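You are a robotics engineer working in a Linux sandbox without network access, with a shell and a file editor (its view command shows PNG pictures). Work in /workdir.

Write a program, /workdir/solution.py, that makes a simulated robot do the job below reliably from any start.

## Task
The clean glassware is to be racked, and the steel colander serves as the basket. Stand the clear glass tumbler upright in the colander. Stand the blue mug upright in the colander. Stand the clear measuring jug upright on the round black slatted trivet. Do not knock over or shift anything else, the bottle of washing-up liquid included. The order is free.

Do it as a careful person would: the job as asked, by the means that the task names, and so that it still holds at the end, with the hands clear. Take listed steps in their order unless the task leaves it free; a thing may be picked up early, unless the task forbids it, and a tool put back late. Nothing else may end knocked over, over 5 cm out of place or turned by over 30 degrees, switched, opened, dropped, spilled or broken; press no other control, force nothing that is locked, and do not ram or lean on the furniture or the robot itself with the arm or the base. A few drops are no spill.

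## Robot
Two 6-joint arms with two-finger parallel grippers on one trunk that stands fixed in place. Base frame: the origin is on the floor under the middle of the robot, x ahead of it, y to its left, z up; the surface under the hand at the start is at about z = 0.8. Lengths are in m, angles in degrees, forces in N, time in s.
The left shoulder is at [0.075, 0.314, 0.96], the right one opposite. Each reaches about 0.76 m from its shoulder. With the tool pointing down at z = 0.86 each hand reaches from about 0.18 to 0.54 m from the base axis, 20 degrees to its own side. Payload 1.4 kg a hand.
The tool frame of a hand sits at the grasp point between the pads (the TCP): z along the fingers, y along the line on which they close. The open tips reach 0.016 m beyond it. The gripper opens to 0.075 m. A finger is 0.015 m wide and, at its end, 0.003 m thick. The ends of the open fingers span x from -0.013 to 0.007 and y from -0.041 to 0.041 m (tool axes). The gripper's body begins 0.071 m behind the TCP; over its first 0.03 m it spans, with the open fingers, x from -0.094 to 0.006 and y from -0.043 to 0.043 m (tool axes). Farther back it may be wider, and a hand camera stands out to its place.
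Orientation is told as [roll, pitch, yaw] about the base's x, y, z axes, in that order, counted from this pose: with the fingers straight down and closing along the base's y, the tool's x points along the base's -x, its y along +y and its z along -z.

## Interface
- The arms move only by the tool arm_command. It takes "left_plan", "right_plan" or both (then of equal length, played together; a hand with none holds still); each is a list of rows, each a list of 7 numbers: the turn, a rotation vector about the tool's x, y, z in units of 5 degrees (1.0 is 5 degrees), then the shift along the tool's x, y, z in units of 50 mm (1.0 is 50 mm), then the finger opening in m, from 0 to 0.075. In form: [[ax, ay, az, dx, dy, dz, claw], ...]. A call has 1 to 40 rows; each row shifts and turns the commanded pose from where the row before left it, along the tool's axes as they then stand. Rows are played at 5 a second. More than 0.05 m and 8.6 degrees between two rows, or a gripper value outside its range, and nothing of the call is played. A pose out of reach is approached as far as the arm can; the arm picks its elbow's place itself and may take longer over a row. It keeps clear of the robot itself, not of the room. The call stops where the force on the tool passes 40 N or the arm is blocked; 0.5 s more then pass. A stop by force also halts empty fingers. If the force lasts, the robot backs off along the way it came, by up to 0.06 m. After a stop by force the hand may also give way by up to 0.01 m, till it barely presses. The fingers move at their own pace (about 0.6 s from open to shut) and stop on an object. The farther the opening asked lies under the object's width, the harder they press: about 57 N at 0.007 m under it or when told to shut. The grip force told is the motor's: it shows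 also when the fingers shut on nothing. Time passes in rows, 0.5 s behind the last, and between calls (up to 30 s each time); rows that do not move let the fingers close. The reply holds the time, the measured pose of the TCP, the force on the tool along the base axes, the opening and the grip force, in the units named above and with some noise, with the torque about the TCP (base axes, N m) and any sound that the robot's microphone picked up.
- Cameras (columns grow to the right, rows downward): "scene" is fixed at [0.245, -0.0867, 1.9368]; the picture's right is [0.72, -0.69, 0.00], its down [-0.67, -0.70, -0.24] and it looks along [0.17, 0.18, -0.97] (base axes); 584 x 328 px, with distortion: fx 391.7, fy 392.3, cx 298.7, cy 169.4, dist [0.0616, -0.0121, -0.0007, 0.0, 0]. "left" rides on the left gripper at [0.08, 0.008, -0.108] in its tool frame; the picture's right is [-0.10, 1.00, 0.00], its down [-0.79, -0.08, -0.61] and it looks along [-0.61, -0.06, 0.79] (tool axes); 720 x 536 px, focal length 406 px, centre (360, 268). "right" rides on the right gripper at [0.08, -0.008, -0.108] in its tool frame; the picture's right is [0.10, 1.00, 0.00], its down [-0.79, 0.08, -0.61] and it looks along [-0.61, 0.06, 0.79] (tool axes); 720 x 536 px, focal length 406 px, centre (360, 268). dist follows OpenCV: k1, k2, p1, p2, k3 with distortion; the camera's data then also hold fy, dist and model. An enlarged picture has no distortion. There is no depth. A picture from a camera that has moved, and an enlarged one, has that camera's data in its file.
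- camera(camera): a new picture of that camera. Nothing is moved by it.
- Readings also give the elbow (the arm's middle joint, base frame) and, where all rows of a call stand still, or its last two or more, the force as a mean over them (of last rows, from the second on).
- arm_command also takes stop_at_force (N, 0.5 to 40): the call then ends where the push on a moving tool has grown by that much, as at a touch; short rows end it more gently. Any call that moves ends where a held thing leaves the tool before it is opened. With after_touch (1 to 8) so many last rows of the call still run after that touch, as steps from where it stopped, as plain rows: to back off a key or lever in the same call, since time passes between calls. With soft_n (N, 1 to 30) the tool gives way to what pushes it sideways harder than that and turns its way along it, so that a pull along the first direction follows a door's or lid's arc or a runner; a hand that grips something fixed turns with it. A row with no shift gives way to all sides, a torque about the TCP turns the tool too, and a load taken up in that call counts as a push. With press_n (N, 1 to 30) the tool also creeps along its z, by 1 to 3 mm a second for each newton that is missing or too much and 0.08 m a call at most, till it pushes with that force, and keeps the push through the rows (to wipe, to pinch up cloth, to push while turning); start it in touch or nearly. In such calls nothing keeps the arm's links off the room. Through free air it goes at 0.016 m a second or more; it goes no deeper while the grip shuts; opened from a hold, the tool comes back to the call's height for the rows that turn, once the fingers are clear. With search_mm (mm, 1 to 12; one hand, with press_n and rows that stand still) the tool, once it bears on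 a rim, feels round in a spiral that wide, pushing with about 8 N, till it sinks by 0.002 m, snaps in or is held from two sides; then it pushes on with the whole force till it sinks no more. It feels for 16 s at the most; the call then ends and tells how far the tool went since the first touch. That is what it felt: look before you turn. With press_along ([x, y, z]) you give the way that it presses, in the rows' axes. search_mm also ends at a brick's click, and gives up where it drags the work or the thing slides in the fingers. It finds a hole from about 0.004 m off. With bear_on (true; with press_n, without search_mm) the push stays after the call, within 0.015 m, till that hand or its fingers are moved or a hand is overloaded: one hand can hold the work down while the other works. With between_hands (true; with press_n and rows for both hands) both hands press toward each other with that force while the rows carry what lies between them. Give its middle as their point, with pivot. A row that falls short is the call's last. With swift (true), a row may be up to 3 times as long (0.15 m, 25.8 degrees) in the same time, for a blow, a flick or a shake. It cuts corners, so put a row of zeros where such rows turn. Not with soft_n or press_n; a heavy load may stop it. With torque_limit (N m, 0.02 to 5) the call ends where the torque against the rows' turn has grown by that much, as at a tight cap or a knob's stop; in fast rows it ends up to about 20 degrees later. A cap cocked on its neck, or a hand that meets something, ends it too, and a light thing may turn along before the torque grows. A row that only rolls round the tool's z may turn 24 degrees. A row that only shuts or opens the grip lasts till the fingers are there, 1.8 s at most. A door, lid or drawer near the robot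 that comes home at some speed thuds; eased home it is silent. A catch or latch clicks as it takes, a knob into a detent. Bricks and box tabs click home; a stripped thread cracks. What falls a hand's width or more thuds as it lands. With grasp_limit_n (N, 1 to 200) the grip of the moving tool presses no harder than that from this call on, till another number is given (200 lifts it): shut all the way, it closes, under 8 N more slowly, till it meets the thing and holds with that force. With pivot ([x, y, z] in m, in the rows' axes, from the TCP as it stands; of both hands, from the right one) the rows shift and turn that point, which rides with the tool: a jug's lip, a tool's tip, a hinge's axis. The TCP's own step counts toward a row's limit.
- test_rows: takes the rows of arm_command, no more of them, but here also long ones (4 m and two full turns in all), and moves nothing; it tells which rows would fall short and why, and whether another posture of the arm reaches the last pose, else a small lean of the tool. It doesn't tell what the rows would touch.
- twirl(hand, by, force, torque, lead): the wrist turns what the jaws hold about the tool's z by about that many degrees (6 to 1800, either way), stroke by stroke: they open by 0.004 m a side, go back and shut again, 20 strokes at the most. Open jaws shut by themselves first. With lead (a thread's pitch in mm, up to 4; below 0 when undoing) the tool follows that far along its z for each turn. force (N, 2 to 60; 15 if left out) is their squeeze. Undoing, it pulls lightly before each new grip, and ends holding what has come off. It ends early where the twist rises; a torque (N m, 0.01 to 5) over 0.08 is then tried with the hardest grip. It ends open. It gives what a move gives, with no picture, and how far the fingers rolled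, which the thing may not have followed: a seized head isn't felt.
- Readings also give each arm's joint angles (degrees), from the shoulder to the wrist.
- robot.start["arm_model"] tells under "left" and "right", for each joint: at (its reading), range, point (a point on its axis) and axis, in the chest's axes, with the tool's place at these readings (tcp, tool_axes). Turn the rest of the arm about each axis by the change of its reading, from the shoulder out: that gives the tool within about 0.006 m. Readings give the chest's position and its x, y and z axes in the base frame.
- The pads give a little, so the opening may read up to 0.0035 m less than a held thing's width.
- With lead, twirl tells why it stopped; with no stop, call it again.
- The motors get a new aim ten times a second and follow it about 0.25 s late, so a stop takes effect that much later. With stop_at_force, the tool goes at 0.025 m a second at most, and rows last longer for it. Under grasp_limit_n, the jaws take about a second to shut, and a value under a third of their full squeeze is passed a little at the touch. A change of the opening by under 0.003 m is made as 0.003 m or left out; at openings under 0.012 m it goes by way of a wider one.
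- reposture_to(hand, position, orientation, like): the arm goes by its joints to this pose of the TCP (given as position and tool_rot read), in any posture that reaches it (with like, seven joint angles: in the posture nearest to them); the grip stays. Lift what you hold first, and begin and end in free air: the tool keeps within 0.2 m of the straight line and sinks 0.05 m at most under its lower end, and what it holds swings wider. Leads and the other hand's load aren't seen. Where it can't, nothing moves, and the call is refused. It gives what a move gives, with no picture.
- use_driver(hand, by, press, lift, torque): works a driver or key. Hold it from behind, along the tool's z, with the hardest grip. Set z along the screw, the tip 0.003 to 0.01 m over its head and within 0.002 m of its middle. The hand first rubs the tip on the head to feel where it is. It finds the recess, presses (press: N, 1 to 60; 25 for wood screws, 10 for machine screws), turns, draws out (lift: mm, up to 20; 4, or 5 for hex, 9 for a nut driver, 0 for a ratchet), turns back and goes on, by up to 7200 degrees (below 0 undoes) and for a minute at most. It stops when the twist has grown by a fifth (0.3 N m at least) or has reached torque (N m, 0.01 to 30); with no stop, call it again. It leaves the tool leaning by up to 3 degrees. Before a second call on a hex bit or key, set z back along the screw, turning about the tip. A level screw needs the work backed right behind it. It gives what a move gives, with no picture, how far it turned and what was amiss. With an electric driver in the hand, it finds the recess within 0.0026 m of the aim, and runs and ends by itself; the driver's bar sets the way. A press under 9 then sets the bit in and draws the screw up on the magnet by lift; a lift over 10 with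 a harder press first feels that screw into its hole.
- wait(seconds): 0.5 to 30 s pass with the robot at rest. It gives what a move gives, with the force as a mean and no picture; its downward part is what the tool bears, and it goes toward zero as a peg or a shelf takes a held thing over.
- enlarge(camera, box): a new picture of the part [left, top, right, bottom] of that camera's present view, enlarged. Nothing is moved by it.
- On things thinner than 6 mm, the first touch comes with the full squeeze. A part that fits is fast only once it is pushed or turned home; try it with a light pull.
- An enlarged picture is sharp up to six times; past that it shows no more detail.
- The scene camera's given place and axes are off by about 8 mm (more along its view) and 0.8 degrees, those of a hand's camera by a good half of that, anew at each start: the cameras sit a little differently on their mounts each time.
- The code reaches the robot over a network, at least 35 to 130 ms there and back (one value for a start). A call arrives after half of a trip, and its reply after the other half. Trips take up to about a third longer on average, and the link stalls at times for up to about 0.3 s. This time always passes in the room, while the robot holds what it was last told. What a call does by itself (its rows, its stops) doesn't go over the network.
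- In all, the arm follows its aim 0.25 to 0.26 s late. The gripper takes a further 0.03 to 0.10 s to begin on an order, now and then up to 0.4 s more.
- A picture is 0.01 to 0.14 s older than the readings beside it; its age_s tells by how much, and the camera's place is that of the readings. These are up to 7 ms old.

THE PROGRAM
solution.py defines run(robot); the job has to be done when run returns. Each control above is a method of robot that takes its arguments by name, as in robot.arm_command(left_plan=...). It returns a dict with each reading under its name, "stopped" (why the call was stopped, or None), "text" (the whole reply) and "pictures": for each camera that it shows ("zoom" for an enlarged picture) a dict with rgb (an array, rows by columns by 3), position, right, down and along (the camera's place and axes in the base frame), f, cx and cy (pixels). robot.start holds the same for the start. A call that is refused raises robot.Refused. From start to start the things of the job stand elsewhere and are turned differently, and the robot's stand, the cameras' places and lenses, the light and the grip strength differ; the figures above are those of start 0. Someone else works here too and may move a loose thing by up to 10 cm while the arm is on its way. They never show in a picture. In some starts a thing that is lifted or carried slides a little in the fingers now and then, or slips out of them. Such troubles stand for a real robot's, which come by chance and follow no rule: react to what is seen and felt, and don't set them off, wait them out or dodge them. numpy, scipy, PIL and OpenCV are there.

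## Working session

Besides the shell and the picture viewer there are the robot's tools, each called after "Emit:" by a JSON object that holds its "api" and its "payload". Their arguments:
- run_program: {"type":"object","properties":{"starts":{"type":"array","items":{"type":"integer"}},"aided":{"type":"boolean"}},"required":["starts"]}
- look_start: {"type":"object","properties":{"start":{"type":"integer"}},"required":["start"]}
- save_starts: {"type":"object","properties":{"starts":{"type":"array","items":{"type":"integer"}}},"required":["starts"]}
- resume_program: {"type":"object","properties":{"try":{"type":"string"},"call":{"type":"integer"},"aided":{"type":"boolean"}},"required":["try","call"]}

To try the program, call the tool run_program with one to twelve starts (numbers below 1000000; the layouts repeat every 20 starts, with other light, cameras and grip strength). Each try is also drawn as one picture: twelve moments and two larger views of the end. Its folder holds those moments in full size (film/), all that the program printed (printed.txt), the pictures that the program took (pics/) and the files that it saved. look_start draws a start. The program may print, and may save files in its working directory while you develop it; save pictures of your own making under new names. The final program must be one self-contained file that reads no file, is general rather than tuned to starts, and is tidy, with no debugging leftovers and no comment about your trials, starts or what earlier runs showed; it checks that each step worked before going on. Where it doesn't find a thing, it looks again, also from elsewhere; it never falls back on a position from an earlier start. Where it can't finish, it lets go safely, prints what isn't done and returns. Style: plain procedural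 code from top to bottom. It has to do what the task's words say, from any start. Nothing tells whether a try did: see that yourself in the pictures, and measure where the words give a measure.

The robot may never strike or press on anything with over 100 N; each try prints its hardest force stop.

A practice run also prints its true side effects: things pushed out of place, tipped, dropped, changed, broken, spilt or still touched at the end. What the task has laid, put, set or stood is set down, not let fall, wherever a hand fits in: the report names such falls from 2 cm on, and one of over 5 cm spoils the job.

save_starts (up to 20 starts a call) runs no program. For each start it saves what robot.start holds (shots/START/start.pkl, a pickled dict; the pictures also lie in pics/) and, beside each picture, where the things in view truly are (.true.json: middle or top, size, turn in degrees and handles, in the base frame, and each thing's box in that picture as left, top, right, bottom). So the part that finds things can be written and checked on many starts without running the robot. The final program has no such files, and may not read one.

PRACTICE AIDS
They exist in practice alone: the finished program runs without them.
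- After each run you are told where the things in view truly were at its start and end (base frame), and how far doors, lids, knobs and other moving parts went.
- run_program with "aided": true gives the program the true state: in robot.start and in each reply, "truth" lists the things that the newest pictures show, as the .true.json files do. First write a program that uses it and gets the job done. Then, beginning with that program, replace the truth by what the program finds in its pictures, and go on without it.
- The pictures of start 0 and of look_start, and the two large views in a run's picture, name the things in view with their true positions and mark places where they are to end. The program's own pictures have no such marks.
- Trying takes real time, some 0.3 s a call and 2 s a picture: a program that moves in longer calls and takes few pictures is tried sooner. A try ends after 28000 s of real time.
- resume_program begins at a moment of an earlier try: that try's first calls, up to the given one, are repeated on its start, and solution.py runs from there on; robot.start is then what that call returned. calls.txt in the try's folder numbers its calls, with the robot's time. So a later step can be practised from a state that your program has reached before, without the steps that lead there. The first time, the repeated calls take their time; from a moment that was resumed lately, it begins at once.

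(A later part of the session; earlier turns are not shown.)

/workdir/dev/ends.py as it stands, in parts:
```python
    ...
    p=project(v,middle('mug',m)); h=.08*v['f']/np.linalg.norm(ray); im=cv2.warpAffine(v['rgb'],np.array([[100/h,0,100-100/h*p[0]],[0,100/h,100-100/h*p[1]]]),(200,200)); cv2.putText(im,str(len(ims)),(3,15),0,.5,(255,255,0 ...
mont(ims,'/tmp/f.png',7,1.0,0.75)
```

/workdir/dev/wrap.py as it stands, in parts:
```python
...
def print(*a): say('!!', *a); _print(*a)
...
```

Emit:
{"api": "run_program", "payload": {"starts": [213,214,215,216,217,219,221,226,230,238], "aided": false}}

```text
start 213: the program ran to its end; ended at 192 s after 134 calls; force stops 0; side effects: none; picture: runs/049_start213/film.png
truly, at the start (base frame, m): tumbler middle [0.511, 0.413, 0.846], turned -39.0 degrees; colander middle [0.5, 0.1, 0.862], turned -90.0 degrees; mug middle [0.372, 0.421, 0.847], turned 167.0 degrees; measuring jug middle [0.428, -0.178, 0.872], turned 168.0 degrees; trivet middle [0.72, -0.03, 0.809], turned -90.0 degrees; washing-up liquid middle [0.664, 0.115, 0.912], turned 82.0 degrees; cup of peas middle [0.63, -0.19, 0.838], turned -90.0 degrees; top counter unit drawer middle [0.56, 0.655, 0.684], slid to 0.0 (shut 0.0, open 0.475); right burner knob middle [0.639, 0.482, 0.851], turned to 0.0 degrees (shut 0.0, open 160.0); second counter unit drawer middle [0.56, 0.655, 0.562], slid to 0.0 (shut 0.0, open 0.475)
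truly, at the end (base frame, m): tumbler middle [0.515, 0.142, 0.891], turned -72.0 degrees; colander middle [0.5, 0.1, 0.862], turned -90.0 degrees; mug middle [0.474, 0.082, 0.873], turned 145.0 degrees; measuring jug middle [0.714, -0.032, 0.89], turned -155.0 degrees; trivet middle [0.72, -0.03, 0.809], turned -90.0 degrees; washing-up liquid middle [0.664, 0.115, 0.912], turned 82.0 degrees
truly, parts that move: top counter unit drawer slides from 0 (shut) to 475 (open) mm: 0 at the start, 0 to 0 on the way, 0 at the end; right burner knob turns from 0 (shut) to 160 (open) degrees: 0 at the start, 0 to 0 on the way, 0 at the end; second counter unit drawer slides from 0 (shut) to 475 (open) mm: 0 at the start, 0 to 0 on the way, 0 at the end; dial turns from 0 (shut) to 355 (open) degrees: 0 at the start, 0 to 0 on the way, 0 at the end; left burner knob turns from 0 (shut) to 160 (open) degrees: 0 at the start, 0 to 0 on the way, 0 at the end

start 214: the program ran to its end; ended at 291 s after 200 calls; force stops 0; side effects: none; picture: runs/049_start214/film.png
truly, at the start (base frame, m): tumbler middle [0.549, 0.273, 0.846], turned -49.0 degrees; colander middle [0.5, 0.05, 0.862], turned -90.0 degrees; mug middle [0.378, 0.305, 0.847], turned 131.0 degrees; measuring jug middle [0.447, -0.204, 0.872], turned 3.0 degrees; trivet middle [0.72, -0.08, 0.809], turned -90.0 degrees; washing-up liquid middle [0.831, 0.102, 0.912], turned -76.0 degrees; cup of peas middle [0.63, -0.24, 0.838], turned -90.0 degrees; cup of sweetcorn middle [0.755, -0.285, 0.838], turned -90.0 degrees; right burner knob middle [0.639, 0.432, 0.851], turned to 0.0 degrees (shut 0.0, open 160.0); top counter unit drawer middle [0.56, 0.605, 0.684], slid to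 0.0 (shut 0.0, open 0.475)
truly, at the end (base frame, m): tumbler middle [0.517, 0.093, 0.894], turned -98.0 degrees; colander middle [0.5, 0.05, 0.862], turned -90.0 degrees; mug middle [0.475, 0.038, 0.871], turned 135.0 degrees; measuring jug middle [0.713, -0.08, 0.89], turned -160.0 degrees; trivet middle [0.72, -0.08, 0.809], turned -90.0 degrees; washing-up liquid middle [0.831, 0.102, 0.912], turned -76.0 degrees
truly, parts that move: right burner knob turns from 0 (shut) to 160 (open) degrees: 0 at the start, 0 to 0 on the way, 0 at the end; top counter unit drawer slides from 0 (shut) to 475 (open) mm: 0 at the start, 0 to 0 on the way, 0 at the end; dial turns from 0 (shut) to 355 (open) degrees: 0 at the start, 0 to 0 on the way, 0 at the end

start 215: the program ran to its end; ended at 199 s after 137 calls; force stops 0; side effects: none; picture: runs/049_start215/film.png
truly, at the start (base frame, m): tumbler middle [0.545, 0.269, 0.846], turned -93.0 degrees; colander middle [0.5, 0.05, 0.862], turned -90.0 degrees; mug middle [0.38, 0.318, 0.847], turned -71.0 degrees; measuring jug middle [0.476, -0.245, 0.872], turned 178.0 degrees; trivet middle [0.72, -0.08, 0.809], turned -90.0 degrees; washing-up liquid middle [0.783, 0.085, 0.912], turned -69.0 degrees; top counter unit drawer middle [0.56, 0.605, 0.684], slid to 0.0 (shut 0.0, open 0.475); cup of peas middle [0.63, -0.24, 0.838], turned -90.0 degrees; right burner knob middle [0.639, 0.432, 0.851], turned to 0.0 degrees (shut 0.0, open 160.0); left burner knob middle [0.639, 0.8, 0.851], turned to 0.0 degrees (shut 0.0, open 160.0); second counter unit drawer middle [0.56, 0.605, 0.562], slid to 0.0 (shut 0.0, open 0.475)
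truly, at the end (base frame, m): tumbler middle [0.478, 0.091, 0.894], turned -125.0 degrees; colander middle [0.5, 0.05, 0.862], turned -90.0 degrees; mug middle [0.509, 0.01, 0.871], turned -112.0 degrees; measuring jug middle [0.711, -0.083, 0.89], turned -162.0 degrees; trivet middle [0.72, -0.08, 0.809], turned -90.0 degrees; washing-up liquid middle [0.783, 0.085, 0.912], turned -69.0 degrees
truly, parts that move: top counter unit drawer slides from 0 (shut) to 475 (open) mm: 0 at the start, 0 to 0 on the way, 0 at the end; right burner knob turns from 0 (shut) to 160 (open) degrees: 0 at the start, 0 to 0 on the way, 0 at the end; left burner knob turns from 0 (shut) to 160 (open) degrees: 0 at the start, 0 to 0 on the way, 0 at the end; second counter unit drawer slides from 0 (shut) to 475 (open) mm: 0 at the start, 0 to 0 on the way, 0 at the end; dial turns from 0 (shut) to 355 (open) degrees: 0 at the start, 0 to 0 on the way, 0 at the end

start 216: the program ran to its end; ended at 285 s after 193 calls; force stops 0; side effects: none; picture: runs/049_start216/film.png
truly, at the start (base frame, m): tumbler middle [0.508, 0.263, 0.846], turned -101.0 degrees; colander middle [0.5, 0.05, 0.862], turned -90.0 degrees; mug middle [0.471, 0.403, 0.847], turned 65.0 degrees; measuring jug middle [0.389, -0.217, 0.872], turned 137.0 degrees; trivet middle [0.739, -0.074, 0.809], turned -177.0 degrees; washing-up liquid middle [0.791, 0.082, 0.912], turned 26.0 degrees; cup of peas middle [0.63, -0.24, 0.838], turned -90.0 degrees; cup of sweetcorn middle [0.755, -0.285, 0.838], turned -90.0 degrees; right burner knob middle [0.639, 0.432, 0.851], turned to 0.0 degrees (shut 0.0, open 160.0); wooden spatula middle [0.81, 0.2, 0.806], turned -2.0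 degrees
truly, at the end (base frame, m): tumbler middle [0.493, 0.096, 0.894], turned -123.0 degrees; colander middle [0.5, 0.05, 0.862], turned -90.0 degrees; mug middle [0.523, 0.022, 0.871], turned -2.0 degrees; measuring jug middle [0.739, -0.075, 0.89], turned -153.0 degrees; trivet middle [0.739, -0.074, 0.809], turned -177.0 degrees; washing-up liquid middle [0.791, 0.082, 0.912], turned 26.0 degrees
truly, parts that move: right burner knob turns from 0 (shut) to 160 (open) degrees: 0 at the start, 0 to 0 on the way, 0 at the end; dial turns from 0 (shut) to 355 (open) degrees: 0 at the start, 0 to 0 on the way, 0 at the end; left burner knob turns from 0 (shut) to 160 (open) degrees: 0 at the start, 0 to 0 on the way, 0 at the end
Setback: the jug has been moved
Setback: stopped in row 5 (left hand): the held thing left the tool; the commanded pose is now the measured one
Setback: stopped in row 6 (left hand): the held thing left the tool; the commanded pose is now the measured one

start 217: the program ran to its end; ended at 291 s after 183 calls; force stops 0; side effects: none; picture: runs/049_start217/film.png
truly, at the start (base frame, m): tumbler middle [0.549, 0.256, 0.846], turned -141.0 degrees; colander middle [0.458, 0.018, 0.862], turned -1.0 degrees; mug middle [0.408, 0.382, 0.847], turned 142.0 degrees; measuring jug middle [0.415, -0.266, 0.872], turned -109.0 degrees; trivet middle [0.72, -0.13, 0.809], turned -90.0 degrees; washing-up liquid middle [0.771, 0.057, 0.912], turned 117.0 degrees; cup of peas middle [0.63, -0.29, 0.838], turned -90.0 degrees; cup of sweetcorn middle [0.755, -0.335, 0.838], turned -90.0 degrees; right burner knob middle [0.639, 0.382, 0.851], turned to 0.0 degrees (shut 0.0, open 160.0); top counter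 unit drawer middle [0.56, 0.555, 0.684], slid to 0.0 (shut 0.0, open 0.475)
truly, at the end (base frame, m): tumbler middle [0.475, 0.061, 0.894], turned -180.0 degrees; colander middle [0.458, 0.018, 0.862], turned -1.0 degrees; mug middle [0.436, 0.006, 0.872], turned 128.0 degrees; measuring jug middle [0.71, -0.123, 0.89], turned -168.0 degrees; trivet middle [0.72, -0.13, 0.809], turned -90.0 degrees; washing-up liquid middle [0.771, 0.057, 0.912], turned 117.0 degrees
truly, parts that move: right burner knob turns from 0 (shut) to 160 (open) degrees: 0 at the start, 0 to 0 on the way, 0 at the end; top counter unit drawer slides from 0 (shut) to 475 (open) mm: 0 at the start, 0 to 0 on the way, 0 at the end; dial turns from 0 (shut) to 355 (open) degrees: 0 at the start, 0 to 0 on the way, 0 at the end
Setback: the mug has been moved

start 219: the program ran to its end; ended at 339 s after 185 calls; force stops 0; side effects: none; picture: runs/049_start219/film.png
truly, at the start (base frame, m): tumbler middle [0.544, 0.24, 0.846], turned 84.0 degrees; colander middle [0.5, 0.0, 0.862], turned -90.0 degrees; mug middle [0.428, 0.244, 0.847], turned 177.0 degrees; measuring jug middle [0.4, -0.338, 0.872], turned -40.0 degrees; trivet middle [0.72, -0.13, 0.809], turned -90.0 degrees; washing-up liquid middle [0.855, 0.03, 0.912], turned -100.0 degrees; cup of peas middle [0.63, -0.29, 0.838], turned -90.0 degrees; cup of sweetcorn middle [0.755, -0.335, 0.838], turned -90.0 degrees; right burner knob middle [0.639, 0.382, 0.851], turned to 0.0 degrees (shut 0.0, open 160.0); top counter unit drawer middle [0.56, 0.555, 0.684], slid to 0.0 (shut 0.0, open 0.475)
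truly, at the end (base frame, m): tumbler middle [0.525, 0.035, 0.891], turned 40.0 degrees; colander middle [0.5, 0.0, 0.862], turned -90.0 degrees; mug middle [0.469, -0.013, 0.873], turned 141.0 degrees; measuring jug middle [0.712, -0.135, 0.89], turned -155.0 degrees; trivet middle [0.72, -0.13, 0.809], turned -90.0 degrees; washing-up liquid middle [0.855, 0.03, 0.912], turned -100.0 degrees
truly, parts that move: right burner knob turns from 0 (shut) to 160 (open) degrees: 0 at the start, 0 to 0 on the way, 0 at the end; top counter unit drawer slides from 0 (shut) to 475 (open) mm: 0 at the start, 0 to 0 on the way, 0 at the end; dial turns from 0 (shut) to 355 (open) degrees: 0 at the start, 0 to 0 on the way, 0 at the end
Setback: the fingers got no proper hold

start 221: the program ran to its end; ended at 285 s after 182 calls; force stops 0; side effects: none; picture: runs/049_start221/film.png
truly, at the start (base frame, m): tumbler middle [0.425, 0.37, 0.846], turned 112.0 degrees; colander middle [0.404, 0.14, 0.862], turned -2.0 degrees; mug middle [0.3, 0.445, 0.847], turned 107.0 degrees; measuring jug middle [0.392, -0.195, 0.872], turned -58.0 degrees; trivet middle [0.684, -0.025, 0.809], turned 1.0 degrees; washing-up liquid middle [0.728, 0.157, 0.912], turned -178.0 degrees; cup of peas middle [0.58, -0.19, 0.838], turned -90.0 degrees; cup of sweetcorn middle [0.705, -0.235, 0.838], turned -90.0 degrees; top counter unit drawer middle [0.51, 0.655, 0.684], slid to 0.0 (shut 0.0, open 0.475); right burner knob middle [0.589, 0.482, 0.851], turned to 0.0 degrees (shut 0.0, open 160.0); left burner knob middle [0.589, 0.85, 0.851], turned to 0.0 degrees (shut 0.0, open 160.0); second counter unit drawer middle [0.51, 0.655, 0.562], slid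 to 0.0 (shut 0.0, open 0.475); pot lid middle [0.915, -0.18, 0.824], turned -90.0 degrees
truly, at the end (base frame, m): tumbler middle [0.382, 0.183, 0.894], turned 93.0 degrees; colander middle [0.404, 0.14, 0.862], turned -2.0 degrees; mug middle [0.439, 0.133, 0.871], turned 39.0 degrees; measuring jug middle [0.673, -0.029, 0.89], turned -156.0 degrees; trivet middle [0.684, -0.025, 0.809], turned 1.0 degrees; washing-up liquid middle [0.728, 0.157, 0.912], turned -178.0 degrees
truly, parts that move: top counter unit drawer slides from 0 (shut) to 475 (open) mm: 0 at the start, 0 to 0 on the way, 0 at the end; right burner knob turns from 0 (shut) to 160 (open) degrees: 0 at the start, 0 to 0 on the way, 0 at the end; left burner knob turns from 0 (shut) to 160 (open) degrees: 0 at the start, 0 to 0 on the way, 0 at the end; second counter unit drawer slides from 0 (shut) to 475 (open) mm: 0 at the start, 0 to 0 on the way, 0 at the end; dial turns from 0 (shut) to 355 (open) degrees: 0 at the start, 0 to 0 on the way, 0 at the end
Setback: the jug has been moved

start 226: the program ran to its end; ended at 256 s after 167 calls; force stops 0; side effects: none; picture: runs/049_start226/film.png
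truly, at the start (base frame, m): tumbler middle [0.611, 0.256, 0.846], turned -135.0 degrees; colander middle [0.486, 0.033, 0.862], turned 2.0 degrees; mug middle [0.413, 0.262, 0.847], turned -22.0 degrees; measuring jug middle [0.519, -0.273, 0.872], turned 112.0 degrees; trivet middle [0.751, -0.13, 0.809], turned -177.0 degrees; washing-up liquid middle [0.807, 0.046, 0.912], turned 19.0 degrees; cup of peas middle [0.68, -0.29, 0.838], turned -90.0 degrees; right burner knob middle [0.689, 0.382, 0.851], turned to 0.0 degrees (shut 0.0, open 160.0); top counter unit drawer middle [0.61, 0.555, 0.684], slid to 0.0 (shut 0.0, open 0.475)
truly, at the end (base frame, m): tumbler middle [0.493, 0.08, 0.894], turned -177.0 degrees; colander middle [0.486, 0.033, 0.862], turned 2.0 degrees; mug middle [0.493, -0.006, 0.871], turned -41.0 degrees; measuring jug middle [0.742, -0.123, 0.89], turned -168.0 degrees; trivet middle [0.751, -0.13, 0.809], turned -177.0 degrees; washing-up liquid middle [0.807, 0.046, 0.912], turned 19.0 degrees
truly, parts that move: right burner knob turns from 0 (shut) to 160 (open) degrees: 0 at the start, 0 to 0 on the way, 0 at the end; top counter unit drawer slides from 0 (shut) to 475 (open) mm: 0 at the start, 0 to 0 on the way, 0 at the end; dial turns from 0 (shut) to 355 (open) degrees: 0 at the start, 0 to 0 on the way, 0 at the end

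start 230: the program ran to its end; ended at 212 s after 138 calls; force stops 0; side effects: none; picture: runs/049_start230/film.png
truly, at the start (base frame, m): tumbler middle [0.56, 0.225, 0.846], turned -42.0 degrees; colander middle [0.491, 0.018, 0.862], turned 7.0 degrees; mug middle [0.435, 0.349, 0.847], turned -9.0 degrees; measuring jug middle [0.475, -0.277, 0.872], turned 146.0 degrees; trivet middle [0.77, -0.13, 0.809], turned -90.0 degrees; washing-up liquid middle [0.842, 0.028, 0.912], turned 145.0 degrees; right burner knob middle [0.689, 0.382, 0.851], turned to 0.0 degrees (shut 0.0, open 160.0); cup of peas middle [0.68, -0.29, 0.838], turned -90.0 degrees; top counter unit drawer middle [0.61, 0.555, 0.684], slid to 0.0 (shut 0.0, open 0.475)
truly, at the end (base frame, m): tumbler middle [0.499, 0.064, 0.893], turned -75.0 degrees; colander middle [0.491, 0.018, 0.862], turned 7.0 degrees; mug middle [0.498, -0.022, 0.871], turned -41.0 degrees; measuring jug middle [0.754, -0.132, 0.89], turned -169.0 degrees; trivet middle [0.77, -0.13, 0.809], turned -90.0 degrees; washing-up liquid middle [0.842, 0.028, 0.912], turned 145.0 degrees
truly, parts that move: right burner knob turns from 0 (shut) to 160 (open) degrees: 0 at the start, 0 to 0 on the way, 0 at the end; top counter unit drawer slides from 0 (shut) to 475 (open) mm: 0 at the start, 0 to 0 on the way, 0 at the end; dial turns from 0 (shut) to 355 (open) degrees: 0 at the start, 0 to 0 on the way, 0 at the end

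start 238: the program ran to its end; ended at 256 s after 168 calls; force stops 0; side effects: none; picture: runs/049_start238/film.png
truly, at the start (base frame, m): tumbler middle [0.528, 0.341, 0.846], turned 117.0 degrees; colander middle [0.486, -0.033, 0.862], turned 179.0 degrees; mug middle [0.495, 0.177, 0.847], turned 89.0 degrees; measuring jug middle [0.458, -0.284, 0.872], turned -29.0 degrees; trivet middle [0.753, -0.105, 0.809], turned 0.0 degrees; washing-up liquid middle [0.732, 0.037, 0.912], turned -23.0 degrees; cup of peas middle [0.68, -0.29, 0.838], turned -90.0 degrees; top counter unit drawer middle [0.61, 0.555, 0.684], slid to 0.0 (shut 0.0, open 0.475); right burner knob middle [0.689, 0.382, 0.851], turned to 0.0 degrees (shut 0.0, open 160.0); left burner knob middle [0.689, 0.75, 0.851], turned to 0.0 degrees (shut 0.0, open 160.0); second counter unit drawer middle [0.61, 0.555, 0.562], slid to 0.0 (shut 0.0, open 0.475); cup of sweetcorn middle [0.805, -0.335, 0.838], turned -90.0 degrees
truly, at the end (base frame, m): tumbler middle [0.495, 0.013, 0.893], turned 61.0 degrees; colander middle [0.486, -0.033, 0.862], turned 179.0 degrees; mug middle [0.465, -0.043, 0.872], turned 121.0 degrees; measuring jug middle [0.747, -0.108, 0.89], turned -162.0 degrees; trivet middle [0.753, -0.105, 0.809], turned 0.0 degrees; washing-up liquid middle [0.732, 0.037, 0.912], turned -23.0 degrees
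truly, parts that move: top counter unit drawer slides from 0 (shut) to 475 (open) mm: 0 at the start, 0 to 0 on the way, 0 at the end; right burner knob turns from 0 (shut) to 160 (open) degrees: 0 at the start, 0 to 0 on the way, 0 at the end; left burner knob turns from 0 (shut) to 160 (open) degrees: 0 at the start, 0 to 0 on the way, 0 at the end; second counter unit drawer slides from 0 (shut) to 475 (open) mm: 0 at the start, 0 to 0 on the way, 0 at the end; dial turns from 0 (shut) to 355 (open) degrees: 0 at the start, 0 to 0 on the way, 0 at the end
```

```bash
cd /workdir && cmp solution.py runs/049_start213/solution.py && echo "final file = tested file"; grep -nE "open\(|pickle|truth|TODO|debug|trial" solution.py; grep -c "left the tool" runs/04[459]_*/printed.txt | grep -v ":0"; cat runs/04[459]_*/printed.txt | sed 's/row [0-9]*/row/' | sort | uniq -c; python3 - <<'E'
import cv2,numpy as np,glob,ast,re
s=open('solution.py').read(); t=ast.parse(s)
names=[n.name for n in t.body if isinstance(n,ast.FunctionDef)]+[x.id for n in t.body if isinstance(n,ast.Assign) for g in n.targets for x in ast.walk(g) if isinstance(x,ast.Name)]
print('unused:',[n for n in names if len(re.findall(r'\b'+n+r'\b',s))<2])
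ims=[]
for d in sorted(glob.glob('runs/049_*')):
    fs=sorted(glob.glob(d+'/pics/*_left.png'))
    im=cv2.imread(fs[-1])[0:400,110:610]; im=cv2.resize(im,(300,240)); im=(255*(im/255.)**0.8).astype(np.uint8)
    cv2.putText(im,d[-3:],(5,25),0,.8,(0,255,255),2); ims.append(im)
cv2.imwrite('/tmp/f.png',np.vstack([np.hstack(ims[i:i+5]) for i in (0,5)]))
E
```

```text
final file = tested file
runs/044_start172/printed.txt:1
runs/044_start174/printed.txt:1
runs/045_start208/printed.txt:2
runs/045_start211/printed.txt:1
runs/045_start218/printed.txt:1
runs/049_start216/printed.txt:2
      8 Setback: stopped in row (left hand): the held thing left the tool; the commanded pose is now the measured one
      2 Setback: the fingers got no proper hold
      8 Setback: the jug has been moved
      2 Setback: the mug has been moved
      1 Setback: the mug has slid to the fingertips
      1 Setback: the tumbler came down on something too high
unused: []
```

View /tmp/f.png

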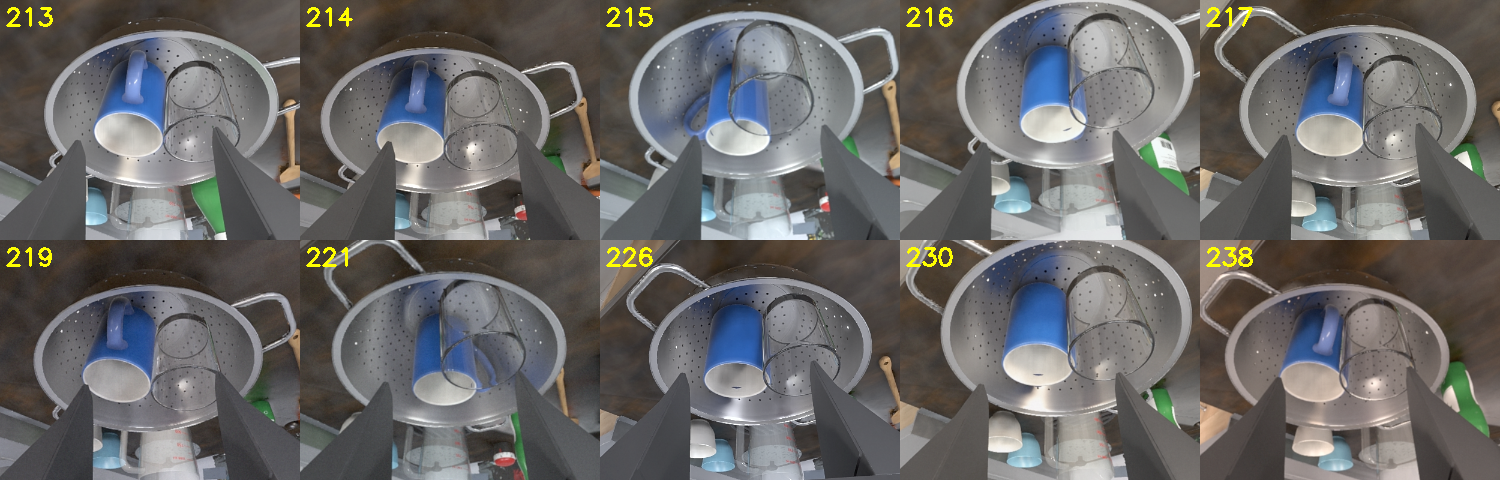

